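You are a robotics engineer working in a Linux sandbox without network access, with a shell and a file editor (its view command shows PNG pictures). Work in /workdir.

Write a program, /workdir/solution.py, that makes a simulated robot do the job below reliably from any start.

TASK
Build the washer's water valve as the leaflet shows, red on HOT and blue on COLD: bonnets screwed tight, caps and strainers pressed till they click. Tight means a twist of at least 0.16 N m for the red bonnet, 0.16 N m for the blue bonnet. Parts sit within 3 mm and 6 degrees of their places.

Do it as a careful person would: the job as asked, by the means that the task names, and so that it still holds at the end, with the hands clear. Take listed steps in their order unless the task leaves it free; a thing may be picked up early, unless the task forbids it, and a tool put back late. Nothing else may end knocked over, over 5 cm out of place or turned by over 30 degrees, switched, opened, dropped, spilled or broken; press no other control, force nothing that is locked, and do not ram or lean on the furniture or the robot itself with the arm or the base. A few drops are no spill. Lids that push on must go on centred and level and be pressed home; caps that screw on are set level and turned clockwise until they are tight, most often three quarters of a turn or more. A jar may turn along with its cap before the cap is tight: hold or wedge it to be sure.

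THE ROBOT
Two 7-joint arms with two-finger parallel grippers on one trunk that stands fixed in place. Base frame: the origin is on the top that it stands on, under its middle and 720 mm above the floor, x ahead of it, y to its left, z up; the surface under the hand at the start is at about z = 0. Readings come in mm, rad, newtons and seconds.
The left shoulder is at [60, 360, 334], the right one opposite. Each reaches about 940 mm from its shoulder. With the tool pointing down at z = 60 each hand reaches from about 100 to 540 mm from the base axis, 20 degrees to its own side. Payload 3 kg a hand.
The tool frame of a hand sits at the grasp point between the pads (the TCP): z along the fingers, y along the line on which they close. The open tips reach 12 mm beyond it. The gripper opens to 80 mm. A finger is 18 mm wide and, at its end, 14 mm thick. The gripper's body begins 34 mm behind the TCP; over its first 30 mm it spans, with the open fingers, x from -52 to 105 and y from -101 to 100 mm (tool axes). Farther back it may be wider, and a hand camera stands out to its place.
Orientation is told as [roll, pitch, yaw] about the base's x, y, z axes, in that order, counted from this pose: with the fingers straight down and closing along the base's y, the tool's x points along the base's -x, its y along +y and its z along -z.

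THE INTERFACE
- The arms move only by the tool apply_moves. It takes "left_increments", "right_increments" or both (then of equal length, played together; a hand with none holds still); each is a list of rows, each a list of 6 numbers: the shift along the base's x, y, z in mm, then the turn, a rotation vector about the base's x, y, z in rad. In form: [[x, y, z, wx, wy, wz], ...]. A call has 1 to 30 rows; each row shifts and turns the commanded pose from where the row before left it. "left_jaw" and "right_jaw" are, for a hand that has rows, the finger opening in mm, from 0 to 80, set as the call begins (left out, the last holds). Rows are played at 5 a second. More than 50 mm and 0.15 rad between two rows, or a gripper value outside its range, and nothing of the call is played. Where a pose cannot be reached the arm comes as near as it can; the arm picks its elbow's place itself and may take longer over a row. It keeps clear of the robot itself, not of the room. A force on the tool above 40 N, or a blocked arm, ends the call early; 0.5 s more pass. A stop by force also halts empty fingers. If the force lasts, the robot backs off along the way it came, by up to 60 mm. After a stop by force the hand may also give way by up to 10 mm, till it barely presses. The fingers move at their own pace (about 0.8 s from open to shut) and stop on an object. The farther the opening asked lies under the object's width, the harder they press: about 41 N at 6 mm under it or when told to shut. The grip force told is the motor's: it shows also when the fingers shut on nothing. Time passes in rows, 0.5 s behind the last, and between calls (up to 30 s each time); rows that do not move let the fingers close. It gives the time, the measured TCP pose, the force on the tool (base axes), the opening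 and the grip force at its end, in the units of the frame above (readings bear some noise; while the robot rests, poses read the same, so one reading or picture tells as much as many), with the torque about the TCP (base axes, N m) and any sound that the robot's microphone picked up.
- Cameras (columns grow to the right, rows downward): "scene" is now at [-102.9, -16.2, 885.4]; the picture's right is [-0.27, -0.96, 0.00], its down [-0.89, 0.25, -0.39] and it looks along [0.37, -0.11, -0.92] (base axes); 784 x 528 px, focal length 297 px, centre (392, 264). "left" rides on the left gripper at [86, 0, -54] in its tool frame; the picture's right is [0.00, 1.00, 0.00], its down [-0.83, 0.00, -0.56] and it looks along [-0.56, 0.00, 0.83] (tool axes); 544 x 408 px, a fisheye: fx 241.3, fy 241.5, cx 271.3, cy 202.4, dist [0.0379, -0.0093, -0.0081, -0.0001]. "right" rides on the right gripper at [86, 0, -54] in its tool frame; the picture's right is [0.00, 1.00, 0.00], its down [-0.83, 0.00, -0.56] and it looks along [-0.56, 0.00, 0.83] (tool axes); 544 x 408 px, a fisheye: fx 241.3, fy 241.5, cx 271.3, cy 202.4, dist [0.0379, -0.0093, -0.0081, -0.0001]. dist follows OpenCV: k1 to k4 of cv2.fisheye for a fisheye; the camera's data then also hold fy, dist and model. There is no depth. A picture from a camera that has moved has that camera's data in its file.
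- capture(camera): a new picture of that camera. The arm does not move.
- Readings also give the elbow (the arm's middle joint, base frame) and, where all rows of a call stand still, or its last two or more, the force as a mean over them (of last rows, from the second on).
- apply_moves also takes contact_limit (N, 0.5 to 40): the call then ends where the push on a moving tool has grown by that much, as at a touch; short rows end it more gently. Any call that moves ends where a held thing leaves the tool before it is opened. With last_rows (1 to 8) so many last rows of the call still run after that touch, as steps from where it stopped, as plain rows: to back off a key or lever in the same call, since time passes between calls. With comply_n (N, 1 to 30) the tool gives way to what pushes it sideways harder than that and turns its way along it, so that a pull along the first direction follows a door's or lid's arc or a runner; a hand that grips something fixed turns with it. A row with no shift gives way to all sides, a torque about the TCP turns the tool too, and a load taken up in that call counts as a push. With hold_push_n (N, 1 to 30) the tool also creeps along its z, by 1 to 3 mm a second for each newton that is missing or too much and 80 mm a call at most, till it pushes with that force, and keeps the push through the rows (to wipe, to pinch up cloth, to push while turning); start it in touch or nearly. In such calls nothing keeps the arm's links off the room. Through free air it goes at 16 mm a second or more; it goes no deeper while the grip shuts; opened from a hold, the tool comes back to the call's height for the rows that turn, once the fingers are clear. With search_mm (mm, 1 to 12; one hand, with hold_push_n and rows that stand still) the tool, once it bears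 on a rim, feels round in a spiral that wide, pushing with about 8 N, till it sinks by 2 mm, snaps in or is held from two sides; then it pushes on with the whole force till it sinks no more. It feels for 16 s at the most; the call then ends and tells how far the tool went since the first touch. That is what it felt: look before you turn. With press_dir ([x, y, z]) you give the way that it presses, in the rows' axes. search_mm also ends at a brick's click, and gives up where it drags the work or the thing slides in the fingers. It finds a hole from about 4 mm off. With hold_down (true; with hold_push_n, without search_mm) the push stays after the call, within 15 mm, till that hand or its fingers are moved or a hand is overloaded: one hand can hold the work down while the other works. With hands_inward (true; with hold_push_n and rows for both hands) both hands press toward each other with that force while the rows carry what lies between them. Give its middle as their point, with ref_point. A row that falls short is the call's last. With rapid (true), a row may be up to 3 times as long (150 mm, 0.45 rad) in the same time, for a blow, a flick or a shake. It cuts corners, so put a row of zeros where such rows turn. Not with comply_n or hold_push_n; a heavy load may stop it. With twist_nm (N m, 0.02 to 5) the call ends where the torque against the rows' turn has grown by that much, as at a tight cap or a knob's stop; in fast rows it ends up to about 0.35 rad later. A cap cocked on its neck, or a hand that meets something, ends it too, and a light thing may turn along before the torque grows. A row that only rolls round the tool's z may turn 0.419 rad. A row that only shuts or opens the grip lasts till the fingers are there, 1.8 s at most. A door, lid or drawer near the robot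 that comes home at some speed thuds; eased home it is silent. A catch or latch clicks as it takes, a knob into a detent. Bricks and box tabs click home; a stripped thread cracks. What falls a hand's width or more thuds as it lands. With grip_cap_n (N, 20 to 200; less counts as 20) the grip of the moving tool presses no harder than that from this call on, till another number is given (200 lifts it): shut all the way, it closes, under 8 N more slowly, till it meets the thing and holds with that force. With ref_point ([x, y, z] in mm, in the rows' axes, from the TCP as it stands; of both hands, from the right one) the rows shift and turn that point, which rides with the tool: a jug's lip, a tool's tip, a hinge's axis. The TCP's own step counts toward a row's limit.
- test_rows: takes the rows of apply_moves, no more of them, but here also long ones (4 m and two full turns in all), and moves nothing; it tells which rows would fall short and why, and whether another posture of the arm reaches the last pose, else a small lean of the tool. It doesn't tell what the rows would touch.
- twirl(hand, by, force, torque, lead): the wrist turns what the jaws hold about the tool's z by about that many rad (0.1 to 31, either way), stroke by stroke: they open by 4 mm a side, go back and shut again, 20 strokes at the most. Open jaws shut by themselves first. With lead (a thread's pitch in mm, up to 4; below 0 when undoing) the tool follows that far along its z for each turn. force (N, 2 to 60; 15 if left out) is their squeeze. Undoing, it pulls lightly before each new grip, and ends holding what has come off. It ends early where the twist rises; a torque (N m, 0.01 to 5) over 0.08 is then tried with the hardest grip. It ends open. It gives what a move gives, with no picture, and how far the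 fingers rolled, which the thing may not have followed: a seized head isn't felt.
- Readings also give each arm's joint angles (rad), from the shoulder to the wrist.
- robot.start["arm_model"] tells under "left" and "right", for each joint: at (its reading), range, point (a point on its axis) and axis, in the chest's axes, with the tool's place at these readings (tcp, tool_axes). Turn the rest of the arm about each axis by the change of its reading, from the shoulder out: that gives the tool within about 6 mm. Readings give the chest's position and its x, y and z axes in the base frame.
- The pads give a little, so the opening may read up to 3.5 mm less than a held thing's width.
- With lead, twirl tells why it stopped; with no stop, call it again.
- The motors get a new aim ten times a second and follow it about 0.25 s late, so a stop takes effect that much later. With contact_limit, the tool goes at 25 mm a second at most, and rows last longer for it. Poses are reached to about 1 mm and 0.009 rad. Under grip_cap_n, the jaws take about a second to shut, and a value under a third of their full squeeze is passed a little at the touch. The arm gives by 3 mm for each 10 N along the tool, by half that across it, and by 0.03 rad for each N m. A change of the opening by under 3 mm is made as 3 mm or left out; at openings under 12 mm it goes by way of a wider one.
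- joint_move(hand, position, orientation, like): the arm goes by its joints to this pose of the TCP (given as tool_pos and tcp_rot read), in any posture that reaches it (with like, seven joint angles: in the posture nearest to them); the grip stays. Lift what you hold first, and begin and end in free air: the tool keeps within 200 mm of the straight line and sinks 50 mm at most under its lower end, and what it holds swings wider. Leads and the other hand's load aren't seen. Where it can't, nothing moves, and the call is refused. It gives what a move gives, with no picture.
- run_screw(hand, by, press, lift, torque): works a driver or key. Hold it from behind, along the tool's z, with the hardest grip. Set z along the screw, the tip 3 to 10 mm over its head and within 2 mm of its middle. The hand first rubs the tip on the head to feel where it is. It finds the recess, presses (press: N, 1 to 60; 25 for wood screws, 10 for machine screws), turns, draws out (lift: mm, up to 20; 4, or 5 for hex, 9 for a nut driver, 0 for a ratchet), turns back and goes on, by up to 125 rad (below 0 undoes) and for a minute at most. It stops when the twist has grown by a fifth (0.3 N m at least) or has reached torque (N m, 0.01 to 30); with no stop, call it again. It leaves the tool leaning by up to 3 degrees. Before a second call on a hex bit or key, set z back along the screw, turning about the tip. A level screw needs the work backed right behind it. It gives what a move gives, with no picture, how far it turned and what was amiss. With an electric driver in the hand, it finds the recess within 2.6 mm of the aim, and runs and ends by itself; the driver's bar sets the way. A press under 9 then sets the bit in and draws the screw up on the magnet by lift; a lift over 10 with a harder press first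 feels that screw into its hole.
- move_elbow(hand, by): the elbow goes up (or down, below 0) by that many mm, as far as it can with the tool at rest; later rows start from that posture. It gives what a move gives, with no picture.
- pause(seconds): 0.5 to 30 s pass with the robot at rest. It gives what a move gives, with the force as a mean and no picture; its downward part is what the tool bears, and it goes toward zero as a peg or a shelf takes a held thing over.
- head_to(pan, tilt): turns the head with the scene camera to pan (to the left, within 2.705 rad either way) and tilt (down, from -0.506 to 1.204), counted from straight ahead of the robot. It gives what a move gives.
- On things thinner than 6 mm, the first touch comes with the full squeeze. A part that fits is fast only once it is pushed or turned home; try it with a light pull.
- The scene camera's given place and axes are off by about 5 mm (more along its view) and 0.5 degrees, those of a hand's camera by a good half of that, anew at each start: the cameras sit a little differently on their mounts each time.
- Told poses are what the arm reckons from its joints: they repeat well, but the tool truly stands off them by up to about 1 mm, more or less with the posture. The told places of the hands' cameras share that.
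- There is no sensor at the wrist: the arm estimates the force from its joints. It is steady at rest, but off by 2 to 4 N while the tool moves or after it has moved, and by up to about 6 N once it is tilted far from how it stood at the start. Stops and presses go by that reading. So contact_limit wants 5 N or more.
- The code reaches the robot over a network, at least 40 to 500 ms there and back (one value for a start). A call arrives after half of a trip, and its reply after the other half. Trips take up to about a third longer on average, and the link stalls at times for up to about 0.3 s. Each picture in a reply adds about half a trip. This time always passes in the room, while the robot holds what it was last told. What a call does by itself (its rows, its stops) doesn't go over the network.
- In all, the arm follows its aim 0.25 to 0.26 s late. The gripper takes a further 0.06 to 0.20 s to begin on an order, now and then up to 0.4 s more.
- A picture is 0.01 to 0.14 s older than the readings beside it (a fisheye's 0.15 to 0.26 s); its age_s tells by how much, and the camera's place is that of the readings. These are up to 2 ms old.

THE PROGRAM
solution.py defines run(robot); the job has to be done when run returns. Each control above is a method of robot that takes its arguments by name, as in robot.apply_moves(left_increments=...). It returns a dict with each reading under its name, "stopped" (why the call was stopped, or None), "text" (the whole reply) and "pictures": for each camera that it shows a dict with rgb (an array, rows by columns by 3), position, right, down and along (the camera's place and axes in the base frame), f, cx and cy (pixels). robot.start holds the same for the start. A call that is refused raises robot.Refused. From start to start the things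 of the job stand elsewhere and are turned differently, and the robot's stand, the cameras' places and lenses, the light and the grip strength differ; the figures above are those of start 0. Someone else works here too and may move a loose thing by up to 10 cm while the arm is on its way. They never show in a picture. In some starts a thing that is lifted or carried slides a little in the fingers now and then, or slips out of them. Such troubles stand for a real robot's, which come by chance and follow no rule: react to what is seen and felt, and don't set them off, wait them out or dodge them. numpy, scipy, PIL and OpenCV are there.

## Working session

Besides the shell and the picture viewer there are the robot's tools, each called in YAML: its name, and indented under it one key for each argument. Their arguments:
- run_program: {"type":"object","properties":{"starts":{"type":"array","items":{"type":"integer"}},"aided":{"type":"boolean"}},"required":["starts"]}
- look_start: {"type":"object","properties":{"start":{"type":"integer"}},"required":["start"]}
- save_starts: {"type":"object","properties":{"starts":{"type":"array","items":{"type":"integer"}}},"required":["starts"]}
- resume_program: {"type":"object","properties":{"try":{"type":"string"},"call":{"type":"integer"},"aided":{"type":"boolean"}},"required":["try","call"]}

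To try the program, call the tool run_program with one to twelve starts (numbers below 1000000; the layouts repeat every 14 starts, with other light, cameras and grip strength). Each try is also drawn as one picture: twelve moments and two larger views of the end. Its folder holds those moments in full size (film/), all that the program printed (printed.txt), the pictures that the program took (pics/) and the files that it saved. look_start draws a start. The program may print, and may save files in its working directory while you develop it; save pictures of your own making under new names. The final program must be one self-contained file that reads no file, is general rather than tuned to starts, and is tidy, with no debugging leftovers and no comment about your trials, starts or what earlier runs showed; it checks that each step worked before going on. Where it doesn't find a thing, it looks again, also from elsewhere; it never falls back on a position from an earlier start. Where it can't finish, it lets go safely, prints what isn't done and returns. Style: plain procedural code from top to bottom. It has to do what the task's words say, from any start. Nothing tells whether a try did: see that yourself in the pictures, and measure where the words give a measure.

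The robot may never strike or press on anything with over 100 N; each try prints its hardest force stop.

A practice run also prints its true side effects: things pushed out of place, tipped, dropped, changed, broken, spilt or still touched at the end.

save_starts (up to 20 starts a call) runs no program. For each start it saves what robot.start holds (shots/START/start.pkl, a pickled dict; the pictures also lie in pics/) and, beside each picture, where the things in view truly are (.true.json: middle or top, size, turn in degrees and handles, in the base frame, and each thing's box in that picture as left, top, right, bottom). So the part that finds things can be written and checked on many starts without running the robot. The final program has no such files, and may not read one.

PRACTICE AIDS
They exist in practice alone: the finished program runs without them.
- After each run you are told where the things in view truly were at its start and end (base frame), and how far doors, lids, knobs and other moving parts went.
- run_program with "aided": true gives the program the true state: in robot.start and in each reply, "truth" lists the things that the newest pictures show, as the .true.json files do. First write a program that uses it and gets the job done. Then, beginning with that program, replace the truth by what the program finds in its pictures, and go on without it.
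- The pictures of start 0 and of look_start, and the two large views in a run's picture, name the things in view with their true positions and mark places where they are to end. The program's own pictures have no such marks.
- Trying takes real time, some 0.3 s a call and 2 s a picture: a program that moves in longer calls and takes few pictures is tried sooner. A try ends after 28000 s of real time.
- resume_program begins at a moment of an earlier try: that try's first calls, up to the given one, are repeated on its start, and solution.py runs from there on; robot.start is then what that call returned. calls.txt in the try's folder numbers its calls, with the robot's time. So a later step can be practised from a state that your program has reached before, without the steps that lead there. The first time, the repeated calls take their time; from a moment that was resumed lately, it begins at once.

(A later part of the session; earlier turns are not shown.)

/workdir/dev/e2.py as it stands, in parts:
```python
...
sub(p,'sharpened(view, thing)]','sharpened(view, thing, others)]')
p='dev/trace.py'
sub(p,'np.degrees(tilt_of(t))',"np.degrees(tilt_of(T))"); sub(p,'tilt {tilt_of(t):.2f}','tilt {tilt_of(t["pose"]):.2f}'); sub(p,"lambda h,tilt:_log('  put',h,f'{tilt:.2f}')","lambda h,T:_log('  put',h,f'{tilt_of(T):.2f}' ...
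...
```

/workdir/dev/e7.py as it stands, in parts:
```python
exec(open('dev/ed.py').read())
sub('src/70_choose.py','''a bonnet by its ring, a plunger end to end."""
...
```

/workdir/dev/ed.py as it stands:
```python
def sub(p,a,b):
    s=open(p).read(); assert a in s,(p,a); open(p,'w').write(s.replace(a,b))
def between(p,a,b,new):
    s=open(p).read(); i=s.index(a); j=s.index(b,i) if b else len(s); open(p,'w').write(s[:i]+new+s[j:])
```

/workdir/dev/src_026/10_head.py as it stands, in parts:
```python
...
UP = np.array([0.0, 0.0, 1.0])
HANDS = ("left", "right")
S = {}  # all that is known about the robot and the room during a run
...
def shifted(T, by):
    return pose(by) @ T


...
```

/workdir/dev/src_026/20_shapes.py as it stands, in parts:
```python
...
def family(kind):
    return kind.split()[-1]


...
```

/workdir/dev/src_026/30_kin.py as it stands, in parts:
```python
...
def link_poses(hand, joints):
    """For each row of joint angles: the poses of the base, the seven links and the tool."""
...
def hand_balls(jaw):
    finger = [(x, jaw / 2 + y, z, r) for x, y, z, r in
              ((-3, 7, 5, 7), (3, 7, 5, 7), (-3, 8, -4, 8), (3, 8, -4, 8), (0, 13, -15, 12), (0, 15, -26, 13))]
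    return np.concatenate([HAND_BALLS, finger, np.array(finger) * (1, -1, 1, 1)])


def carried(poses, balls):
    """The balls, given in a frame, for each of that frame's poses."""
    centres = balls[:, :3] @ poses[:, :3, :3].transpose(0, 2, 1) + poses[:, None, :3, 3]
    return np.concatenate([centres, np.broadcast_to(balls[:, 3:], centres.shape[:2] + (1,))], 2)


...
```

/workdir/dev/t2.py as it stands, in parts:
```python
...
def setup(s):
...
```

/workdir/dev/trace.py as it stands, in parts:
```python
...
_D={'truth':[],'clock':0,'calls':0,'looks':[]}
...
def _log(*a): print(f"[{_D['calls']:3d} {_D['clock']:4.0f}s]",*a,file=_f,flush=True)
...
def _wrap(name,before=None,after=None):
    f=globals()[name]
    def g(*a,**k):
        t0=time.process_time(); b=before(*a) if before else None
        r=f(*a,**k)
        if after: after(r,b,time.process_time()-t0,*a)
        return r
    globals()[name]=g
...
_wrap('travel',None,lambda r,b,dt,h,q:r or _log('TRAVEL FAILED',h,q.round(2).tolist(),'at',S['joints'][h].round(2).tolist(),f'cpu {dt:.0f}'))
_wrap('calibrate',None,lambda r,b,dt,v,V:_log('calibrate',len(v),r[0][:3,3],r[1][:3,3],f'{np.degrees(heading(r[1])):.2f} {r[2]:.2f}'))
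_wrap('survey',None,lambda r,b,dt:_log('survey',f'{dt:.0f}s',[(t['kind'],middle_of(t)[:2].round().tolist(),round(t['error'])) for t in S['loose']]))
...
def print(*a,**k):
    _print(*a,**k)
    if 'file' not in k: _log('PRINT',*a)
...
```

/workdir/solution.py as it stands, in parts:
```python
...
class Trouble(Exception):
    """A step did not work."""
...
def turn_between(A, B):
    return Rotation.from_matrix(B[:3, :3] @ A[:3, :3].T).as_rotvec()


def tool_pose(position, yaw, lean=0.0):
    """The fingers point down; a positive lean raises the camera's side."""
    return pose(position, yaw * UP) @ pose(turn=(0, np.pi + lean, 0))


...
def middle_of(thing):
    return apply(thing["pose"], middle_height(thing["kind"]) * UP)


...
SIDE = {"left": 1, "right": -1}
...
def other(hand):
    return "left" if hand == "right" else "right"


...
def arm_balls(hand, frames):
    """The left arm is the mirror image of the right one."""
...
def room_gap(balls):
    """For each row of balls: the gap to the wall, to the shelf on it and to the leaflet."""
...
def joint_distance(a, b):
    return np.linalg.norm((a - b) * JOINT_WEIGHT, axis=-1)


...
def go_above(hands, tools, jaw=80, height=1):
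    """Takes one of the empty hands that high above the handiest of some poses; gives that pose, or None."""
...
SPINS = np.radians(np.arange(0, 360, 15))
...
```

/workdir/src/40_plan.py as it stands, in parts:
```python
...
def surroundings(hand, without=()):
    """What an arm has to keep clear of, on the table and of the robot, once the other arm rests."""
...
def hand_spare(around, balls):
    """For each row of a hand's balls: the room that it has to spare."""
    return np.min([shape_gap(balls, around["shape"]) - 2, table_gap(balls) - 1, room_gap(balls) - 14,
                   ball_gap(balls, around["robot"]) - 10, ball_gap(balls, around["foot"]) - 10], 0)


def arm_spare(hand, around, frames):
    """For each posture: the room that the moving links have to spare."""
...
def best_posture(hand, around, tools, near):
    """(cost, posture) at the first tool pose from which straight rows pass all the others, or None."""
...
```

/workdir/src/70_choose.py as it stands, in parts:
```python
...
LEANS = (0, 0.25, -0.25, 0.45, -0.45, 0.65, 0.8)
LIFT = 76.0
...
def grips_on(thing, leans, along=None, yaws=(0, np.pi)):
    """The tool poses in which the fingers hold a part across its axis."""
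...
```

```bash
cd /workdir; cat > dev/t59.py <<'E'
exec(open('dev/t57.py').read().rsplit('\nif __name__',1)[0])
np.set_printoptions(precision=2,suppress=True,linewidth=200)
for s,kind in ((0,'red cap'),(6,'blue cap')):
    setup(s); S['fell']={}
    t=[t for t in S['loose'] if t['kind']==kind][0]
    S['loose']=[x for x in S['loose'] if family(x['kind']) in ('cap','strainer','holder')]
    for hand in HANDS:
        ar=surroundings(hand,[t])
        for lean in LEANS:
            tools=grips_on(t,[lean]); sp=hand_spare(ar,carried(np.array(tools),hand_balls(46))); R=[]
            for T,x in zip(tools,sp):
                if x>0:
                    b=best_posture(hand,ar,[shifted(T,LIFT*UP),T],S['rest'][hand])
                    if b:
                        F=link_poses(hand,b[1])[0]; e,w=F[4,:3,3],F[5,:3,3]
                        R.append((b[0],b[1],e,w,arm_spare(hand,ar,F[None])[0]))
            R.sort(key=lambda r:r[0])
            front=[r for r in R if hand==S['builder'] and r[2][0]>0]
            print(s,hand,'B'*(hand==S['builder']),lean,len(R),'front',len(front),*[f'{r[0]:.1f} {r[1]} elbow {r[2].round()} wrist {r[3].round()} spare {r[4]:.0f}' for r in (front or R)[:1]])
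E
timeout 500 python dev/t59.py
```

```text
0 left B 0 2 front 0 5.2 [-0.02 -1.38  1.71  2.18  1.49  1.35 -1.19] elbow [-250.  271.  384.] wrist [-102.  -84.  305.] spare 0
0 left B 0.25 11 front 0 3.0 [-0.12 -1.18  1.82  2.06  1.06  1.25 -1.25] elbow [-229.  246.  436.] wrist [-125. -110.  307.] spare 27
0 left B -0.25 6 front 0 3.3 [-0.04 -1.18  1.83  2.13  1.09  1.1   1.39] elbow [-237.  268.  435.] wrist [-134.  -85.  297.] spare 21
0 left B 0.45 7 front 2 3.9 [1.29 0.45 0.4  2.14 0.31 0.82 0.85] elbow [ 86. 153. 585.] wrist [  17. -121.  312.] spare 1
0 left B -0.45 7 front 3 3.9 [ 1.38  0.44  0.31  2.14  0.37  0.83 -2.33] elbow [ 74. 154. 587.] wrist [  14. -122.  313.] spare 1
0 left B 0.65 2 front 0 2.9 [ 0.01 -1.16  1.92  2.13  0.61  0.89 -1.61] elbow [-242.  286.  434.] wrist [-174.  -61.  264.] spare 30
0 left B 0.8 2 front 0 2.9 [-0.01 -1.14  1.97  2.1   0.39  0.9  -1.43] elbow [-240.  282.  436.] wrist [-186.  -62.  254.] spare 30
0 right  0 0 front 0
0 right  0.25 3 front 0 5.6 [ 1.21  0.12  0.41  2.79 -2.52 -0.34 -2.33] elbow [  69. -241.  638.] wrist [ 43. -71. 285.] spare 16
0 right  -0.25 4 front 0 5.7 [ 1.14  0.13  0.49  2.78 -2.55 -0.34  0.85] elbow [  72. -241.  638.] wrist [ 40. -69. 286.] spare 16
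0 right  0.45 3 front 0 5.3 [-2.27  1.06 -1.53  2.86  1.04  1.31 -0.95] elbow [-182. -519.  486.] wrist [-133. -171.  309.] spare 12
0 right  -0.45 4 front 0 5.9 [ 0.64 -0.63  1.72  2.74 -2.64 -0.37 -1.97] elbow [-147. -412.  581.] wrist [-149. -135.  302.] spare 22
0 right  0.65 2 front 0 4.1 [-2.58 -0.72 -1.54  2.85 -1.11  1.42  0.13] elbow [ 191. -180.  573.] wrist [-106. -142.  319.] spare 30
0 right  0.8 2 front 0 3.5 [-2.41 -1.11 -1.67  2.73 -1.22  1.88  0.31] elbow [ 218. -107.  467.] wrist [-140. -124.  305.] spare 30
6 left  0 10 front 0 5.9 [ 1.33  0.2   1.09  2.71  2.63 -0.38 -1.37] elbow [ 13. 244. 636.] wrist [-178.  153.  305.] spare 26
6 left  0.25 2 front 0 6.2 [ 0.71 -0.41  1.59  2.79 -2.52 -0.31  0.61] elbow [-90. 380. 623.] wrist [-130.  136.  318.] spare 10
6 left  -0.25 1 front 0 5.9 [ 0.14 -0.13  2.56  2.79  2.51 -0.31 -0.95] elbow [-54. 330. 639.] wrist [-201.  234.  288.] spare 30
6 left  0.45 7 front 0 4.1 [-2.65 -0.8  -1.53  2.85 -1.02  1.25  0.43] elbow [218. 181. 556.] wrist [-93. 134. 322.] spare 30
6 left  -0.45 7 front 0 4.1 [-2.66 -0.72 -1.51  2.86 -0.97  1.18 -2.75] elbow [202. 192. 575.] wrist [-93. 137. 322.] spare 30
6 left  0.65 6 front 0 3.2 [-2.19  0.87 -1.45  2.76  0.71  1.21 -0.89] elbow [-150.  515.  531.] wrist [-196.  201.  299.] spare 30
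6 left  0.8 4 front 0 2.9 [-2.18  0.8  -1.36  2.73  0.49  1.15 -0.89] elbow [-143.  511.  541.] wrist [-214.  221.  285.] spare 30
6 right B 0 13 front 0 3.1 [-0.06 -1.21  1.81  2.09  1.35  1.2  -0.95] elbow [-236. -261.  429.] wrist [-135.   98.  305.] spare 29
6 right B 0.25 11 front 0 3.0 [-0.05 -1.17  1.86  2.04  1.05  1.08 -1.79] elbow [-237. -267.  434.] wrist [-168.   94.  296.] spare 30
6 right B -0.25 10 front 1 5.4 [ 0.76  1.2   1.32  1.9  -1.16  1.44 -2.63] elbow [223. -93. 428.] wrist [-44. 173. 319.] spare 2
6 right B 0.45 8 front 1 4.6 [ 1.64  0.58  0.02  1.91 -2.39 -0.37 -1.31] elbow [  43. -118.  553.] wrist [ 17. 178. 297.] spare 19
6 right B -0.45 8 front 2 4.2 [ 1.11  0.85  0.9   1.76 -0.67  1.38 -2.87] elbow [124. -88. 503.] wrist [-78. 198. 324.] spare 4
6 right B 0.65 7 front 1 4.4 [ 1.04  0.75  0.59  1.93 -2.48 -0.31 -1.73] elbow [ 155. -109.  520.] wrist [ 69. 171. 257.] spare 26
6 right B 0.8 4 front 0 2.8 [-0.02 -0.96  2.06  2.2   0.05  0.55 -1.43] elbow [-220. -281.  483.] wrist [-180.   35.  254.] spare 30
```

```bash
cd /workdir; python - <<'E'
exec(open('dev/ed.py').read())
sub('dev/trace.py',"_wrap('calibrate',","""def _step(r,b,dt,h,q):
    q1=S['joints'][h]
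    if r and joint_distance(q1,q)>0.12:
        F=link_poses(h,np.linspace(b,q1,12)); ab=arm_balls(h,F)[:,9:]
        _log('SUBST',h,f'd {joint_distance(q1,q):.2f} room {room_gap(ab).min():.0f} from',b.round(2).tolist(),'asked',q.round(2).tolist(),'got',q1.round(2).tolist(),S['tool'][h][:3,3])
_wrap('joint_step',lambda h,q:S['joints'][h].copy(),_step)
_wrap('calibrate',""")
E
cat > dev/trips.py <<'E'


# ======== travel test only
_is_barred=is_barred
def install(kind,colour):
    global is_barred
    t=min(S['loose'],key=lambda t:middle_of(t)[0]+1000*(SIDE[S['builder']]*middle_of(t)[1]>0))
    _log('target',t['kind'],middle_of(t))
    for k in range(10):
        far=k%2; hand=S['builder'] if far else other(S['builder']); S['barred']=[]
        is_barred=(lambda hand,tool:any(np.linalg.norm((tool-b)[:3,3])<30 and np.linalg.norm(turn_between(tool,b))<0.3 for h,b in S['barred'] if h==hand))
        _log('TRIP','far' if far else 'own',hand); t0=time.process_time(); c0=_D['calls']
        tools=grips_on(t,LEANS[:3])
        keep=S['loose']; S['loose']=[x for x in keep if x is not t]
        T=go_above([hand],tools,46,LIFT)
        _log('   there' if T is not None else '   NOT THERE',S['joints'][hand].round(2).tolist(),_D['calls']-c0,f'{time.process_time()-t0:.0f}s'); t0=time.process_time(); c0=_D['calls']
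        T=go_above([hand],[tool_pose((190,-70*SIDE[S['builder']],100),y) for y in SPINS],46,1)
        _log('   back' if T is not None else '   NOT BACK',_D['calls']-c0,f'{time.process_time()-t0:.0f}s')
        S['loose']=keep
    raise Trouble('test over')
E
cat src/*.py dev/trace.py dev/trips.py > solution.py; python -c "import ast;ast.parse(open('solution.py').read())"
```

```text
(no output)
```

run_program:
  starts: [980,986]
  aided: true

```text
start 980: the program ran to its end; ended at 798 s after 631 calls; force stops 0; side effects: none; picture: runs/027_start980/film.png
truly, at the start (base frame, mm): black diaphragm middle [291.0, 64.0, 9.0], turned 116.0 degrees; steel plunger middle [439.0, -285.0, 32.0], turned -71.0 degrees; solenoid coil middle [64.0, 111.0, 17.0], turned 143.0 degrees; black diaphragm middle [557.0, -402.0, 9.0], turned 101.0 degrees; steel plunger middle [457.0, -338.0, 32.0], turned -71.0 degrees; solenoid coil middle [500.0, -190.0, 17.0], turned 43.0 degrees; red bonnet middle [433.0, -474.0, 16.0], turned 176.0 degrees; red coil cap middle [-51.0, -156.0, 13.0], turned -168.0 degrees; inlet strainer middle [409.0, -188.0, 14.0], turned 11.0 degrees; blue bonnet middle [404.0, -53.0, 16.0], turned 71.0 degrees; blue coil cap middle [282.0, -372.0, 13.0], turned -149.0 degrees; inlet strainer middle [542.0, -455.0, 14.0], turned -135.0 degrees; leaflet middle [568.0, 10.0, 133.0], turned -49.0 degrees; plunger holder middle [448.0, -312.0, 11.0], turned -71.0 degrees
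truly, at the end (base frame, mm): black diaphragm middle [291.0, 64.0, 9.0], turned 116.0 degrees; steel plunger middle [439.0, -285.0, 32.0], turned -71.0 degrees; solenoid coil middle [64.0, 111.0, 17.0], turned 143.0 degrees; black diaphragm middle [557.0, -402.0, 9.0], turned 101.0 degrees; steel plunger middle [457.0, -338.0, 32.0], turned -71.0 degrees; solenoid coil middle [500.0, -190.0, 17.0], turned 43.0 degrees; red bonnet middle [433.0, -474.0, 16.0], turned 176.0 degrees; red coil cap middle [-51.0, -156.0, 13.0], turned -168.0 degrees; inlet strainer middle [409.0, -188.0, 14.0], turned 11.0 degrees; blue bonnet middle [404.0, -53.0, 16.0], turned 71.0 degrees; blue coil cap middle [282.0, -372.0, 13.0], turned -149.0 degrees; inlet strainer middle [542.0, -455.0, 14.0], turned -135.0 degrees; leaflet middle [568.0, 10.0, 133.0], turned -49.0 degrees
Stopped: test over.
Not done: diaphragm on the red side, diaphragm on the blue side, bonnet on the red side, bonnet on the blue side, plunger on the red side, plunger on the blue side, coil on the red side, coil on the blue side, cap on the red side, cap on the blue side, strainer on the red side, strainer on the blue side

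start 986: the program ran to its end; ended at 854 s after 723 calls; force stops 0; side effects: none; picture: runs/027_start986/film.png
truly, at the start (base frame, mm): black diaphragm middle [451.0, 266.0, 9.0], turned -8.0 degrees; solenoid coil middle [516.0, 402.0, 17.0], turned -87.0 degrees; black diaphragm middle [395.0, 98.0, 9.0], turned 113.0 degrees; solenoid coil middle [374.0, 340.0, 17.0], turned 98.0 degrees; red bonnet middle [73.0, 218.0, 16.0], turned 76.0 degrees; red coil cap middle [390.0, 418.0, 13.0], turned 3.0 degrees; inlet strainer middle [218.0, 262.0, 14.0], turned 173.0 degrees; blue bonnet middle [634.0, 345.0, 16.0], turned -19.0 degrees; blue coil cap middle [-93.0, 175.0, 13.0], turned 71.0 degrees; inlet strainer middle [50.0, -75.0, 14.0], turned -106.0 degrees; leaflet middle [568.0, -8.0, 133.0], turned -144.0 degrees
truly, at the end (base frame, mm): black diaphragm middle [451.0, 266.0, 9.0], turned -8.0 degrees; steel plunger middle [146.0, 74.0, 32.0], turned -162.0 degrees; solenoid coil middle [516.0, 402.0, 17.0], turned -87.0 degrees; black diaphragm middle [395.0, 98.0, 9.0], turned 113.0 degrees; steel plunger middle [93.0, 58.0, 32.0], turned -162.0 degrees; solenoid coil middle [374.0, 340.0, 17.0], turned 98.0 degrees; red bonnet middle [73.0, 218.0, 16.0], turned 76.0 degrees; red coil cap middle [390.0, 418.0, 13.0], turned 3.0 degrees; inlet strainer middle [218.0, 262.0, 14.0], turned 173.0 degrees; blue bonnet middle [634.0, 345.0, 16.0], turned -19.0 degrees; blue coil cap middle [-93.0, 175.0, 13.0], turned 71.0 degrees; inlet strainer middle [50.0, -75.0, 14.0], turned -106.0 degrees; leaflet middle [568.0, -8.0, 133.0], turned -144.0 degrees
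Stopped: test over.
Not done: diaphragm on the red side, diaphragm on the blue side, bonnet on the red side, bonnet on the blue side, plunger on the red side, plunger on the blue side, coil on the red side, coil on the blue side, cap on the red side, cap on the blue side, strainer on the red side, strainer on the blue side
```

```bash
cd /workdir; for s in 980 986; do echo == $s; grep -v "calibrate\|survey" runs/027_start$s/log.txt | sed 's/joint_move it found no way there; nothing moved//' | awk '/REFUSED/{r++; next} {if(r){print "      refused x" r; r=0}; print}' | cut -c1-270; done
```

```text
== 980
[ 35   70s] target red cap [ -51.9 -155.3   13. ]
[ 35   70s] TRIP own right
[ 46  129s]    there [0.52, -0.45, 1.6, 2.79, -2.52, -0.34, 0.76] 11 11s
      refused x53
[ 77  191s] TRAVEL FAILED right [-0.74, 0.61, 1.57, 2.87, -1.21, 0.66, -1.97] at [-0.87, 0.37, 1.78, 2.92, -0.9, 0.45, -2.17] cpu 19
      refused x3
[ 79  195s]    back 33 19s
[ 79  195s] TRIP far left
[ 84  223s] SUBST left d 0.30 room 1 from [0.89, -1.23, 0.35, 2.74, 0.45, 1.4, -0.52] asked [1.5, -1.56, 0.71, 2.68, 0.93, 1.56, -0.26] got [1.71, -1.4, 0.67, 2.71, 0.78, 1.37, -0.12] [-221.8  209.9  420.1]
[ 87  229s]    there [-0.24, -1.08, 1.85, 2.06, 1.22, 1.38, -0.05] 8 18s
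[ 94  242s]    back 7 1s
[ 94  242s] TRIP own right
      refused x4
[102  271s] SUBST right d 0.19 room 310 from [-0.1, -0.48, 1.22, 2.84, -1.9, -0.26, 0.36] asked [0.09, -0.57, 1.41, 2.92, -2.01, -0.48, 0.36] got [0.11, -0.43, 1.41, 2.88, -2.22, -0.38, 0.58] [  41.8 -129.7  103.1]
[104  274s]    there [0.51, -0.45, 1.61, 2.78, -2.51, -0.35, 0.75] 10 12s
[104  274s] TRAVEL FAILED right [-0.74, 0.61, 1.57, 2.87, -1.21, 0.66, -1.97] at [0.51, -0.45, 1.61, 2.78, -2.51, -0.35, 0.75] cpu 19
      refused x2
[109  313s] TRAVEL FAILED right [-0.73, 0.74, 1.55, 2.86, -1.29, 0.77, -2.45] at [-0.6, 0.57, 1.57, 2.82, -1.45, 0.66, -2.05] cpu 15
      refused x2
[110  314s] TRAVEL FAILED right [-0.73, 0.68, 1.56, 2.87, -1.26, 0.73, -2.99] at [-0.6, 0.57, 1.57, 2.81, -1.45, 0.67, -2.05] cpu 0
[110  314s]    NOT BACK 6 34s
[110  314s] TRIP far left
[118  336s]    there [-0.24, -1.08, 1.85, 2.06, 1.21, 1.38, -0.05] 8 5s
[123  348s]    back 5 1s
[123  348s] TRIP own right
[130  369s]    there [0.51, -0.45, 1.61, 2.78, -2.52, -0.34, 0.77] 7 5s
      refused x10
[144  397s] TRAVEL FAILED right [-0.74, 0.61, 1.57, 2.87, -1.21, 0.66, -1.97] at [-0.62, 0.55, 1.48, 2.82, -1.36, 0.69, -1.78] cpu 8
      refused x60
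[173  433s] TRAVEL FAILED right [-0.73, 0.65, 1.56, 2.87, -1.24, 0.7, -1.43] at [-0.69, 1.1, 1.49, 2.81, -1.58, 1.18, -1.64] cpu 0
      refused x2
[174  435s] TRAVEL FAILED right [-0.74, 1.06, 1.52, 2.85, -1.46, 1.07, -2.39] at [-0.69, 1.1, 1.49, 2.81, -1.58, 1.18, -1.64] cpu 0
[174  435s]    NOT BACK 44 8s
[174  435s] TRIP far left
[182  460s]    there [-0.24, -1.08, 1.85, 2.06, 1.22, 1.37, -0.04] 8 8s
[188  473s]    back 6 1s
[188  473s] TRIP own right
[196  516s]    there [0.52, -0.45, 1.61, 2.78, -2.51, -0.35, 0.76] 8 26s
      refused x13
[206  532s]      apply_moves {} [178.7 -29.7 103.5] F [-0.9, 0.8, 0.6] w 80.0 stopped in row 1 (right hand): the arm was blocked (arm near the robot's body) {"right joints allow a turn about the tool's z of": [0.349, -4.189], 'stops so far': 1}
      refused x2
[207  534s]      apply_moves {} [178.7 -29.7 103.4] F [-0.8, 1.1, 1.2] w 80.0 stopped in row 1 (right hand): the arm was blocked (arm near the robot's body) {"right joints allow a turn about the tool's z of": [0.349, -4.189], 'stops so far': 2}
      refused x4
[209  538s]      apply_moves {} [183.1 -30.8 103.4] F [-0.8, 0.9, 1.1] w 80.0 stopped in row 1 (right hand): the arm was blocked (arm near the robot's body) {"right joints allow a turn about the tool's z of": [0.698, -4.189], 'stops so far': 3}
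      refused x2
[210  540s]      apply_moves {} [183.1 -30.8 103.4] F [-0.7, 0.9, 1.2] w 80.0 stopped in row 1 (right hand): the arm was blocked (arm near the robot's body) {"right joints allow a turn about the tool's z of": [0.698, -4.189], 'stops so far': 4}
      refused x2
[211  542s]      apply_moves {} [183.1 -30.9 103.4] F [-0.4, 1.0, 1.3] w 80.0 stopped in row 1 (right hand): the arm was blocked (arm near the robot's body) {"right joints allow a turn about the tool's z of": [0.698, -4.189], 'stops so far': 5}
      refused x2
[212  544s]      apply_moves {} [183.1 -30.9 103.4] F [-0.5, 1.1, 1.3] w 80.0 stopped in row 1 (right hand): the arm was blocked (arm near the robot's body) {"right joints allow a turn about the tool's z of": [0.698, -4.189], 'stops so far': 6}
      refused x2
[213  546s]      apply_moves {} [183.  -30.9 103.4] F [-0.5, 1.0, 1.1] w 80.0 stopped in row 1 (right hand): the arm was blocked (arm near the robot's body) {"right joints allow a turn about the tool's z of": [0.698, -4.189], 'stops so far': 7}
      refused x2
[214  548s]      apply_moves {} [183.1 -30.9 103.4] F [-0.5, 1.1, 1.0] w 80.0 stopped in row 1 (right hand): the arm was blocked (arm near the robot's body) {"right joints allow a turn about the tool's z of": [0.698, -4.189], 'stops so far': 8}
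      refused x2
[215  550s]      apply_moves {} [183.1 -30.9 103.3] F [0.0, 1.1, 1.2] w 80.0 stopped in row 1 (right hand): the arm was blocked (arm near the robot's body) {"right joints allow a turn about the tool's z of": [0.698, -4.189], 'stops so far': 9}
      refused x2
[216  552s]      apply_moves {} [183.1 -30.9 103.3] F [0.0, 1.1, 1.3] w 80.0 stopped in row 1 (right hand): the arm was blocked (arm near the robot's body) {"right joints allow a turn about the tool's z of": [0.698, -4.189], 'stops so far': 10}
      refused x2
[217  554s]      apply_moves {} [183.  -30.8 103.4] F [-0.2, 0.9, 1.4] w 80.0 stopped in row 1 (right hand): the arm was blocked (arm near the robot's body) {"right joints allow a turn about the tool's z of": [0.698, -4.189], 'stops so far': 11}
      refused x2
[218  556s]      apply_moves {} [183.1 -30.9 103.3] F [0.0, 1.1, 1.4] w 80.0 stopped in row 1 (right hand): the arm was blocked (arm near the robot's body) {"right joints allow a turn about the tool's z of": [0.873, -4.189], 'stops so far': 12}
      refused x2
[219  558s]      apply_moves {} [183.  -30.9 103.3] F [0.0, 1.1, 1.4] w 80.0 stopped in row 1 (right hand): the arm was blocked (arm near the robot's body) {"right joints allow a turn about the tool's z of": [0.873, -4.189], 'stops so far': 13}
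      refused x2
[220  560s]      apply_moves {} [183.  -30.9 103.3] F [-0.2, 1.2, 1.4] w 80.0 stopped in row 1 (right hand): the arm was blocked (arm near the robot's body) {"right joints allow a turn about the tool's z of": [0.873, -4.189], 'stops so far': 14}
      refused x2
[221  562s]      apply_moves {} [183.  -30.9 103.3] F [-0.2, 1.4, 1.5] w 80.0 stopped in row 1 (right hand): the arm was blocked (arm near the robot's body) {"right joints allow a turn about the tool's z of": [0.873, -4.189], 'stops so far': 15}
      refused x2
[222  564s]      apply_moves {} [183.  -31.  103.3] F [-0.5, 1.2, 1.1] w 80.0 stopped in row 1 (right hand): the arm was blocked (arm near the robot's body) {"right joints allow a turn about the tool's z of": [0.873, -4.189], 'stops so far': 16}
      refused x2
[223  566s]      apply_moves {} [183.  -31.  103.3] F [-0.5, 1.1, 1.0] w 80.0 stopped in row 1 (right hand): the arm was blocked (arm near the robot's body) {"right joints allow a turn about the tool's z of": [0.873, -4.189], 'stops so far': 17}
      refused x2
[224  568s]      apply_moves {} [183.  -31.  103.3] F [-0.1, 1.0, 1.4] w 80.0 stopped in row 1 (right hand): the arm was blocked (arm near the robot's body) {"right joints allow a turn about the tool's z of": [0.873, -4.189], 'stops so far': 18}
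      refused x2
[225  570s]      apply_moves {} [183.  -31.  103.3] F [-0.1, 0.9, 1.3] w 80.0 stopped in row 1 (right hand): the arm was blocked (arm near the robot's body) {"right joints allow a turn about the tool's z of": [0.698, -4.189], 'stops so far': 19}
      refused x2
[226  572s]      apply_moves {} [183.  -31.  103.3] F [-0.1, 0.9, 1.2] w 80.0 stopped in row 1 (right hand): the arm was blocked (arm near the robot's body) {"right joints allow a turn about the tool's z of": [0.698, -4.189], 'stops so far': 20}
[226  572s] TRAVEL FAILED right [-0.74, 0.61, 1.57, 2.87, -1.21, 0.66, -1.97] at [-0.5, 0.01, 1.56, 2.82, -1.62, 0.16, -0.95] cpu 1
      refused x3
[227  574s]      apply_moves {} [183.  -31.  103.3] F [-0.1, 0.8, 1.3] w 80.0 stopped in row 1 (right hand): the arm was blocked (arm near the robot's body) {"right joints allow a turn about the tool's z of": [0.698, -4.189], 'stops so far': 21}
      refused x3
[228  576s]      apply_moves {} [183.  -31.  103.3] F [-0.1, 0.9, 1.4] w 80.0 stopped in row 1 (right hand): the arm was blocked (arm near the robot's body) {"right joints allow a turn about the tool's z of": [0.698, -4.189], 'stops so far': 22}
      refused x3
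[229  578s]      apply_moves {} [183.  -31.  103.3] F [0.1, 0.8, 1.3] w 80.0 stopped in row 1 (right hand): the arm was blocked (arm near the robot's body) {"right joints allow a turn about the tool's z of": [0.698, -4.189], 'stops so far': 23}
      refused x3
[230  580s]      apply_moves {} [183.  -31.  103.3] F [0.0, 0.9, 1.4] w 80.0 stopped in row 1 (right hand): the arm was blocked (arm near the robot's body) {"right joints allow a turn about the tool's z of": [0.698, -4.189], 'stops so far': 24}
      refused x3
[231  582s]      apply_moves {} [183.  -31.  103.3] F [0.1, 0.7, 1.4] w 80.0 stopped in row 1 (right hand): the arm was blocked (arm near the robot's body) {"right joints allow a turn about the tool's z of": [0.698, -4.189], 'stops so far': 25}
      refused x3
[232  584s]      apply_moves {} [183.  -31.  103.3] F [-0.1, 0.7, 1.3] w 80.0 stopped in row 1 (right hand): the arm was blocked (arm near the robot's body) {"right joints allow a turn about the tool's z of": [0.698, -4.189], 'stops so far': 26}
      refused x3
[233  586s]      apply_moves {} [183.  -31.  103.3] F [-0.1, 0.8, 1.3] w 80.0 stopped in row 1 (right hand): the arm was blocked (arm near the robot's body) {"right joints allow a turn about the tool's z of": [0.698, -4.189], 'stops so far': 27}
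      refused x3
[234  588s]      apply_moves {} [182.9 -31.  103.3] F [-0.7, 0.8, 1.2] w 80.0 stopped in row 1 (right hand): the arm was blocked (arm near the robot's body) {"right joints allow a turn about the tool's z of": [0.698, -4.189], 'stops so far': 28}
      refused x3
[235  590s]      apply_moves {} [183.  -31.  103.3] F [-0.6, 0.8, 1.0] w 80.0 stopped in row 1 (right hand): the arm was blocked (arm near the robot's body) {"right joints allow a turn about the tool's z of": [0.873, -4.189], 'stops so far': 29}
      refused x3
[236  593s]      apply_moves {} [183.  -31.  103.3] F [-0.6, 0.8, 1.1] w 80.0 stopped in row 1 (right hand): the arm was blocked (arm near the robot's body) {"right joints allow a turn about the tool's z of": [0.873, -4.189], 'stops so far': 30}
      refused x3
[237  595s]      apply_moves {} [183.  -31.  103.3] F [-0.5, 0.9, 1.1] w 80.0 stopped in row 1 (right hand): the arm was blocked (arm near the robot's body) {"right joints allow a turn about the tool's z of": [0.873, -4.189], 'stops so far': 31}
      refused x3
[238  597s]      apply_moves {} [183.  -31.  103.3] F [-0.7, 0.8, 1.1] w 80.0 stopped in row 1 (right hand): the arm was blocked (arm near the robot's body) {"right joints allow a turn about the tool's z of": [0.873, -4.189], 'stops so far': 32}
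      refused x3
[239  599s]      apply_moves {} [183.  -31.  103.3] F [-0.6, 0.8, 1.1] w 80.0 stopped in row 1 (right hand): the arm was blocked (arm near the robot's body) {"right joints allow a turn about the tool's z of": [0.873, -4.189], 'stops so far': 33}
      refused x3
[240  601s]      apply_moves {} [183.  -31.  103.3] F [-0.7, 0.6, 1.1] w 80.0 stopped in row 1 (right hand): the arm was blocked (arm near the robot's body) {"right joints allow a turn about the tool's z of": [0.873, -4.189], 'stops so far': 34}
      refused x3
[241  603s]      apply_moves {} [183.  -31.  103.3] F [-0.7, 0.7, 1.1] w 80.0 stopped in row 1 (right hand): the arm was blocked (arm near the robot's body) {"right joints allow a turn about the tool's z of": [0.873, -4.189], 'stops so far': 35}
      refused x3
[242  605s]      apply_moves {} [183.  -31.  103.3] F [-0.6, 0.7, 1.0] w 80.0 stopped in row 1 (right hand): the arm was blocked (arm near the robot's body) {"right joints allow a turn about the tool's z of": [0.873, -4.189], 'stops so far': 36}
      refused x3
[243  607s]      apply_moves {} [183.  -31.  103.3] F [-0.5, 0.6, 1.1] w 80.0 stopped in row 1 (right hand): the arm was blocked (arm near the robot's body) {"right joints allow a turn about the tool's z of": [0.873, -4.189], 'stops so far': 37}
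      refused x3
[244  609s]      apply_moves {} [183.  -31.  103.3] F [-0.7, 0.6, 1.0] w 80.0 stopped in row 1 (right hand): the arm was blocked (arm near the robot's body) {"right joints allow a turn about the tool's z of": [0.873, -4.189], 'stops so far': 38}
      refused x3
[245  611s]      apply_moves {} [183.  -31.  103.3] F [-0.8, 1.0, 0.9] w 80.0 stopped in row 1 (right hand): the arm was blocked (arm near the robot's body) {"right joints allow a turn about the tool's z of": [0.873, -4.189], 'stops so far': 39}
      refused x3
[246  613s]      apply_moves {} [183.  -31.  103.3] F [-0.9, 1.0, 1.0] w 80.0 stopped in row 1 (right hand): the arm was blocked (arm near the robot's body) {"right joints allow a turn about the tool's z of": [0.873, -4.189], 'stops so far': 40}
[246  613s] TRAVEL FAILED right [-0.74, 0.53, 1.6, 2.88, -1.13, 0.59, -1.49] at [-0.5, 0.01, 1.56, 2.82, -1.62, 0.16, -0.95] cpu 1
      refused x3
[247  616s]      apply_moves {} [183.  -31.  103.3] F [-0.7, 1.0, 0.9] w 80.0 stopped in row 1 (right hand): the arm was blocked (arm near the robot's body) {"right joints allow a turn about the tool's z of": [0.873, -4.189], 'stops so far': 41}
      refused x3
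[248  618s]      apply_moves {} [183.  -31.  103.3] F [-0.9, 0.9, 1.1] w 80.0 stopped in row 1 (right hand): the arm was blocked (arm near the robot's body) {"right joints allow a turn about the tool's z of": [0.873, -4.189], 'stops so far': 42}
      refused x3
[249  620s]      apply_moves {} [183.  -31.  103.3] F [-0.9, 0.9, 1.0] w 80.0 stopped in row 1 (right hand): the arm was blocked (arm near the robot's body) {"right joints allow a turn about the tool's z of": [0.873, -4.189], 'stops so far': 43}
      refused x3
[250  622s]      apply_moves {} [183.  -31.  103.3] F [-0.8, 0.8, 1.0] w 80.0 stopped in row 1 (right hand): the arm was blocked (arm near the robot's body) {"right joints allow a turn about the tool's z of": [0.873, -4.189], 'stops so far': 44}
      refused x3
[251  624s]      apply_moves {} [183.  -31.  103.3] F [-0.7, 0.9, 1.0] w 80.0 stopped in row 1 (right hand): the arm was blocked (arm near the robot's body) {"right joints allow a turn about the tool's z of": [0.873, -4.189], 'stops so far': 45}
      refused x3
[252  626s]      apply_moves {} [183.  -31.1 103.3] F [-0.8, 0.8, 0.9] w 80.0 stopped in row 1 (right hand): the arm was blocked (arm near the robot's body) {"right joints allow a turn about the tool's z of": [0.873, -4.189], 'stops so far': 46}
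      refused x3
[253  628s]      apply_moves {} [183.  -31.  103.3] F [-0.8, 0.9, 1.0] w 80.0 stopped in row 1 (right hand): the arm was blocked (arm near the robot's body) {"right joints allow a turn about the tool's z of": [0.873, -4.189], 'stops so far': 47}
      refused x3
[254  630s]      apply_moves {} [183.  -31.1 103.3] F [-0.7, 0.9, 0.9] w 80.0 stopped in row 1 (right hand): the arm was blocked (arm near the robot's body) {"right joints allow a turn about the tool's z of": [0.873, -4.189], 'stops so far': 48}
      refused x3
[255  632s]      apply_moves {} [183.  -31.  103.3] F [-0.8, 0.9, 0.8] w 80.0 stopped in row 1 (right hand): the arm was blocked (arm near the robot's body) {"right joints allow a turn about the tool's z of": [0.873, -4.189], 'stops so far': 49}
      refused x3
[256  634s]      apply_moves {} [183.  -31.  103.3] F [-0.8, 0.9, 1.0] w 80.0 stopped in row 1 (right hand): the arm was blocked (arm near the robot's body) {"right joints allow a turn about the tool's z of": [0.873, -4.189], 'stops so far': 50}
      refused x3
[257  637s]      apply_moves {} [183.  -31.  103.3] F [-0.9, 0.9, 1.0] w 80.0 stopped in row 1 (right hand): the arm was blocked (arm near the robot's body) {"right joints allow a turn about the tool's z of": [0.873, -4.189], 'stops so far': 51}
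      refused x3
[258  639s]      apply_moves {} [183.  -31.  103.3] F [-0.6, 1.0, 0.9] w 80.0 stopped in row 1 (right hand): the arm was blocked (arm near the robot's body) {"right joints allow a turn about the tool's z of": [0.873, -4.189], 'stops so far': 52}
      refused x3
[259  641s]      apply_moves {} [183.  -31.  103.3] F [-0.8, 1.0, 1.1] w 80.0 stopped in row 1 (right hand): the arm was blocked (arm near the robot's body) {"right joints allow a turn about the tool's z of": [0.873, -4.189], 'stops so far': 53}
      refused x3
[260  643s]      apply_moves {} [183.  -31.  103.3] F [-0.8, 1.0, 1.0] w 80.0 stopped in row 1 (right hand): the arm was blocked (arm near the robot's body) {"right joints allow a turn about the tool's z of": [0.873, -4.189], 'stops so far': 54}
      refused x3
[261  645s]      apply_moves {} [183.  -31.  103.3] F [-0.8, 0.9, 1.0] w 80.0 stopped in row 1 (right hand): the arm was blocked (arm near the robot's body) {"right joints allow a turn about the tool's z of": [0.873, -4.189], 'stops so far': 55}
      refused x3
[262  647s]      apply_moves {} [183.  -31.  103.3] F [-0.7, 0.9, 1.0] w 80.0 stopped in row 1 (right hand): the arm was blocked (arm near the robot's body) {"right joints allow a turn about the tool's z of": [0.873, -4.189], 'stops so far': 56}
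      refused x3
[263  649s]      apply_moves {} [183.  -31.  103.3] F [-0.7, 0.9, 1.0] w 80.0 stopped in row 1 (right hand): the arm was blocked (arm near the robot's body) {"right joints allow a turn about the tool's z of": [0.873, -4.189], 'stops so far': 57}
      refused x3
[264  651s]      apply_moves {} [183.  -31.  103.3] F [-0.6, 1.0, 1.0] w 80.0 stopped in row 1 (right hand): the arm was blocked (arm near the robot's body) {"right joints allow a turn about the tool's z of": [0.873, -4.189], 'stops so far': 58}
      refused x3
[265  653s]      apply_moves {} [183.  -31.  103.3] F [-0.7, 0.8, 1.1] w 80.0 stopped in row 1 (right hand): the arm was blocked (arm near the robot's body) {"right joints allow a turn about the tool's z of": [0.873, -4.189], 'stops so far': 59}
      refused x3
[266  655s]      apply_moves {} [183.  -31.  103.3] F [-0.6, 0.8, 1.0] w 80.0 stopped in row 1 (right hand): the arm was blocked (arm near the robot's body) {"right joints allow a turn about the tool's z of": [0.873, -4.189], 'stops so far': 60}
[266  655s] TRAVEL FAILED right [-0.76, 0.46, 1.62, 2.89, -1.06, 0.53, -1.01] at [-0.5, 0.01, 1.56, 2.82, -1.62, 0.16, -0.95] cpu 1
[266  655s]    NOT BACK 70 3s
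[266  655s] TRIP far left
[271  674s] SUBST left d 0.39 room 15 from [0.94, -1.26, 0.52, 2.78, 0.24, 1.19, -0.6] asked [1.57, -1.63, 1.06, 2.76, 0.53, 1.15, -0.45] got [1.75, -1.36, 0.96, 2.79, 0.2, 1.04, -0.18] [-185.4  150.7  394.7]
[273  679s]    there [-0.24, -1.08, 1.84, 2.06, 1.22, 1.38, -0.05] 7 10s
[279  701s]    back 6 9s
[279  701s] TRIP own right
[288  737s]    there [0.52, -0.45, 1.6, 2.78, -2.51, -0.35, 0.76] 9 19s
      refused x3
[294  753s] TRAVEL FAILED right [-0.74, 0.61, 1.57, 2.87, -1.21, 0.66, -1.97] at [-0.53, 0.44, 1.61, 2.82, -1.4, 0.53, -1.5] cpu 5
      refused x2
[295  754s] TRAVEL FAILED right [-0.73, 0.65, 1.56, 2.87, -1.24, 0.7, -1.43] at [-0.53, 0.44, 1.61, 2.82, -1.4, 0.53, -1.5] cpu 0
      refused x5
[297  757s] TRAVEL FAILED right [-0.73, 0.74, 1.55, 2.86, -1.29, 0.77, -2.45] at [-0.55, 0.7, 1.57, 2.82, -1.49, 0.76, -1.62] cpu 0
[297  757s]    NOT BACK 9 5s
[297  757s] TRIP far left
[304  780s]    there [-0.24, -1.09, 1.84, 2.05, 1.21, 1.38, -0.05] 7 8s
[309  791s]    back 5 1s
[309  791s] PRINT Stopped: test over.
[309  791s] PRINT Not done: diaphragm on the red side, diaphragm on the blue side, bonnet on the red side, bonnet on the blue side, plunger on the red side, plunger on the blue side, coil on the red side, coil on the blue side, cap on the red side, cap on the blue side,
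[312  798s] end cpu 253.527206755
== 986
[  4   14s] SUBST right d 0.21 room 4 from [0.55, 0.27, 0.11, 1.66, -0.03, 1.22, 0.66] asked [0.63, -0.01, 0.67, 2.44, 0.37, 0.95, 0.18] got [0.79, -0.01, 0.5, 2.45, 0.37, 0.94, 0.18] [136.   69.2 194.3]
[ 14   36s] SUBST left d 0.14 room 220 from [-0.01, -0.45, 0.62, 2.89, -0.88, 0.39, -0.84] asked [0.55, -0.15, -0.22, 2.9, -2.7, -0.18, -0.89] got [0.43, -0.15, -0.15, 2.92, -2.59, -0.18, -1.03] [252.  231.2 119.7]
[ 33   70s] target blue cap [-89.8 175.5  12.7]
[ 33   70s] TRIP own left
[ 35  105s] TRAVEL FAILED left [1.45, 0.21, 0.93, 2.71, 2.64, -0.35, -1.55] at [-1.62, -0.3, -0.06, 2.6, -0.02, 0.84, -0.78] cpu 24
[ 42  146s]    there [0.64, -0.35, 1.62, 2.8, -2.55, -0.23, 0.46] 9 35s
      refused x53
[ 74  198s] TRAVEL FAILED left [-0.73, 0.74, 1.55, 2.86, -1.29, 0.77, -2.45] at [-0.93, 0.28, 1.85, 2.88, -1.06, 0.37, -2.45] cpu 7
      refused x60
[104  239s] TRAVEL FAILED left [-0.75, 0.5, 1.61, 2.89, -1.11, 0.56, -2.03] at [-0.88, 0.32, 1.8, 2.92, -0.84, 0.41, -2.21] cpu 1
      refused x14
[112  250s]    back 70 7s
[112  250s] TRIP far right
[122  270s]    there [-0.08, -1.14, 1.85, 2.12, 1.32, 1.12, -0.82] 10 2s
[130  286s]    back 8 1s
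[130  286s] TRIP own left
[132  291s] TRAVEL FAILED left [1.45, 0.21, 0.93, 2.71, 2.64, -0.35, -1.55] at [-1.64, -0.3, -0.03, 2.6, -0.01, 0.84, -0.79] cpu 27
[137  332s] SUBST left d 0.20 room 314 from [0.93, -0.19, 0.13, 2.93, -2.54, -0.36, -1.25] asked [1.35, -0.07, 0.42, 2.84, -1.84, -0.45, 0.33] got [1.19, -0.07, 0.57, 2.84, -1.84, -0.45, 0.34] [-150.1  108.3  164.4]
[138  334s]    there [0.65, -0.34, 1.62, 2.8, -2.56, -0.22, 0.48] 8 49s
      refused x3
[146  351s]    back 8 2s
[146  351s] TRIP far right
[153  373s]    there [-0.07, -1.14, 1.85, 2.11, 1.32, 1.13, -0.82] 7 7s
[159  387s]    back 6 1s
[159  387s] TRIP own left
[168  424s]    there [1.41, 0.22, 0.98, 2.71, 2.61, -0.36, -1.51] 9 20s
[168  424s] TRAVEL FAILED left [-0.1, -0.57, 1.56, 2.88, 1.17, 0.62, -0.95] at [1.41, 0.22, 0.98, 2.71, 2.61, -0.36, -1.51] cpu 23
[173  464s]    back 5 37s
[173  464s] TRIP far right
[178  480s] SUBST right d 0.20 room 60 from [0.22, -0.96, 0.08, 2.89, -0.07, 1.19, -0.78] asked [1.0, -1.44, 0.73, 2.58, 0.33, 1.65, -0.26] got [1.14, -1.32, 0.69, 2.59, 0.22, 1.6, -0.12] [ -28.5 -126.9  436.7]
[180  485s]    there [-0.07, -1.15, 1.85, 2.11, 1.32, 1.13, -0.82] 7 6s
[185  497s]    back 5 1s
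[185  497s] TRIP own left
[187  502s] TRAVEL FAILED left [1.45, 0.21, 0.93, 2.71, 2.64, -0.35, -1.55] at [-1.66, -0.3, -0.01, 2.6, -0.0, 0.84, -0.8] cpu 33
[187  502s] TRAVEL FAILED left [0.62, -0.32, 1.67, 2.78, -2.67, -0.22, 0.61] at [-1.66, -0.3, -0.01, 2.6, -0.0, 0.84, -0.8] cpu 30
[187  502s]    NOT THERE [-1.66, -0.3, -0.01, 2.6, -0.0, 0.84, -0.8] 2 63s
[188  535s] SUBST left d 0.13 room 419 from [-1.66, -0.3, -0.01, 2.6, -0.0, 0.84, -0.8] asked [-1.33, 0.12, 0.54, 2.46, -0.35, 0.82, -1.65] got [-1.23, 0.11, 0.44, 2.46, -0.34, 0.81, -1.66] [349.2 685.6 144.7]
      refused x4
[193  545s] TRAVEL FAILED left [-0.73, 0.84, 1.54, 2.86, -1.35, 0.87, -3.47] at [-0.77, 0.8, 1.5, 2.82, -1.29, 0.85, -3.4] cpu 1
      refused x1
[194  547s] TRAVEL FAILED left [-0.74, 0.93, 1.53, 2.85, -1.4, 0.95, -2.93] at [-0.81, 1.48, 1.48, 2.82, -1.61, 1.46, -3.19] cpu 0
      refused x60
[223  588s] TRAVEL FAILED left [-0.74, 1.06, 1.52, 2.85, -1.46, 1.07, -2.39] at [-0.8, 1.48, 1.48, 2.82, -1.61, 1.46, -3.16] cpu 0
[223  588s]    NOT BACK 36 1s
[223  588s] TRIP far right
[230  617s] SUBST right d 0.17 room 116 from [1.35, -1.38, 1.08, 2.67, 0.49, 1.56, -0.33] asked [0.98, -1.52, 1.31, 2.32, 0.65, 1.04, -0.4] got [1.02, -1.38, 1.33, 2.33, 0.5, 0.97, -0.29] [-293.4  -17.1  373.4]
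[231  619s]    there [-0.08, -1.14, 1.85, 2.11, 1.32, 1.13, -0.82] 8 14s
[237  632s]    back 6 1s
[237  632s] TRIP own left
[239  637s] TRAVEL FAILED left [1.45, 0.21, 0.93, 2.71, 2.64, -0.35, -1.55] at [-1.64, -0.3, -0.04, 2.6, -0.02, 0.84, -0.79] cpu 30
      refused x3
[246  679s]      apply_moves {} [-43.4 129.5 125.9] F [1.0, 0.4, -1.3] w 79.9 stopped in row 1 (left hand): the arm was blocked (arm near the robot's body) {"left joints allow a turn about the tool's z of": [3.491, -2.094], 'stops so far': 1}
[246  679s] TRAVEL FAILED left [0.62, -0.32, 1.67, 2.78, -2.67, -0.22, 0.61] at [-0.38, -0.01, 1.85, 2.85, -2.23, -0.41, -0.1] cpu 23
[246  679s]    NOT THERE [-0.38, -0.01, 1.85, 2.85, -2.23, -0.41, -0.1] 9 54s
      refused x55
[276  722s] TRAVEL FAILED left [-0.74, 0.61, 1.57, 2.87, -1.21, 0.66, -1.97] at [-1.02, 0.29, 1.9, 2.88, -1.13, 0.32, -1.9] cpu 1
      refused x60
[305  762s] TRAVEL FAILED left [-0.74, 0.53, 1.6, 2.88, -1.13, 0.59, -1.49] at [-1.01, 0.3, 1.91, 2.91, -0.99, 0.36, -1.79] cpu 0
      refused x60
[334  802s] TRAVEL FAILED left [-0.74, 0.56, 1.59, 2.88, -1.16, 0.61, -0.95] at [-1.03, 0.31, 1.94, 2.92, -0.89, 0.38, -1.5] cpu 0
[334  802s]    NOT BACK 88 2s
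[334  802s] TRIP far right
[341  834s]    there [-0.08, -1.15, 1.85, 2.11, 1.32, 1.13, -0.82] 7 15s
[347  847s]    back 6 1s
[347  847s] PRINT Stopped: test over.
[347  847s] PRINT Not done: diaphragm on the red side, diaphragm on the blue side, bonnet on the red side, bonnet on the blue side, plunger on the red side, plunger on the blue side, coil on the red side, coil on the blue side, cap on the red side, cap on the blue side,
[350  854s] end cpu 375.322592332
```

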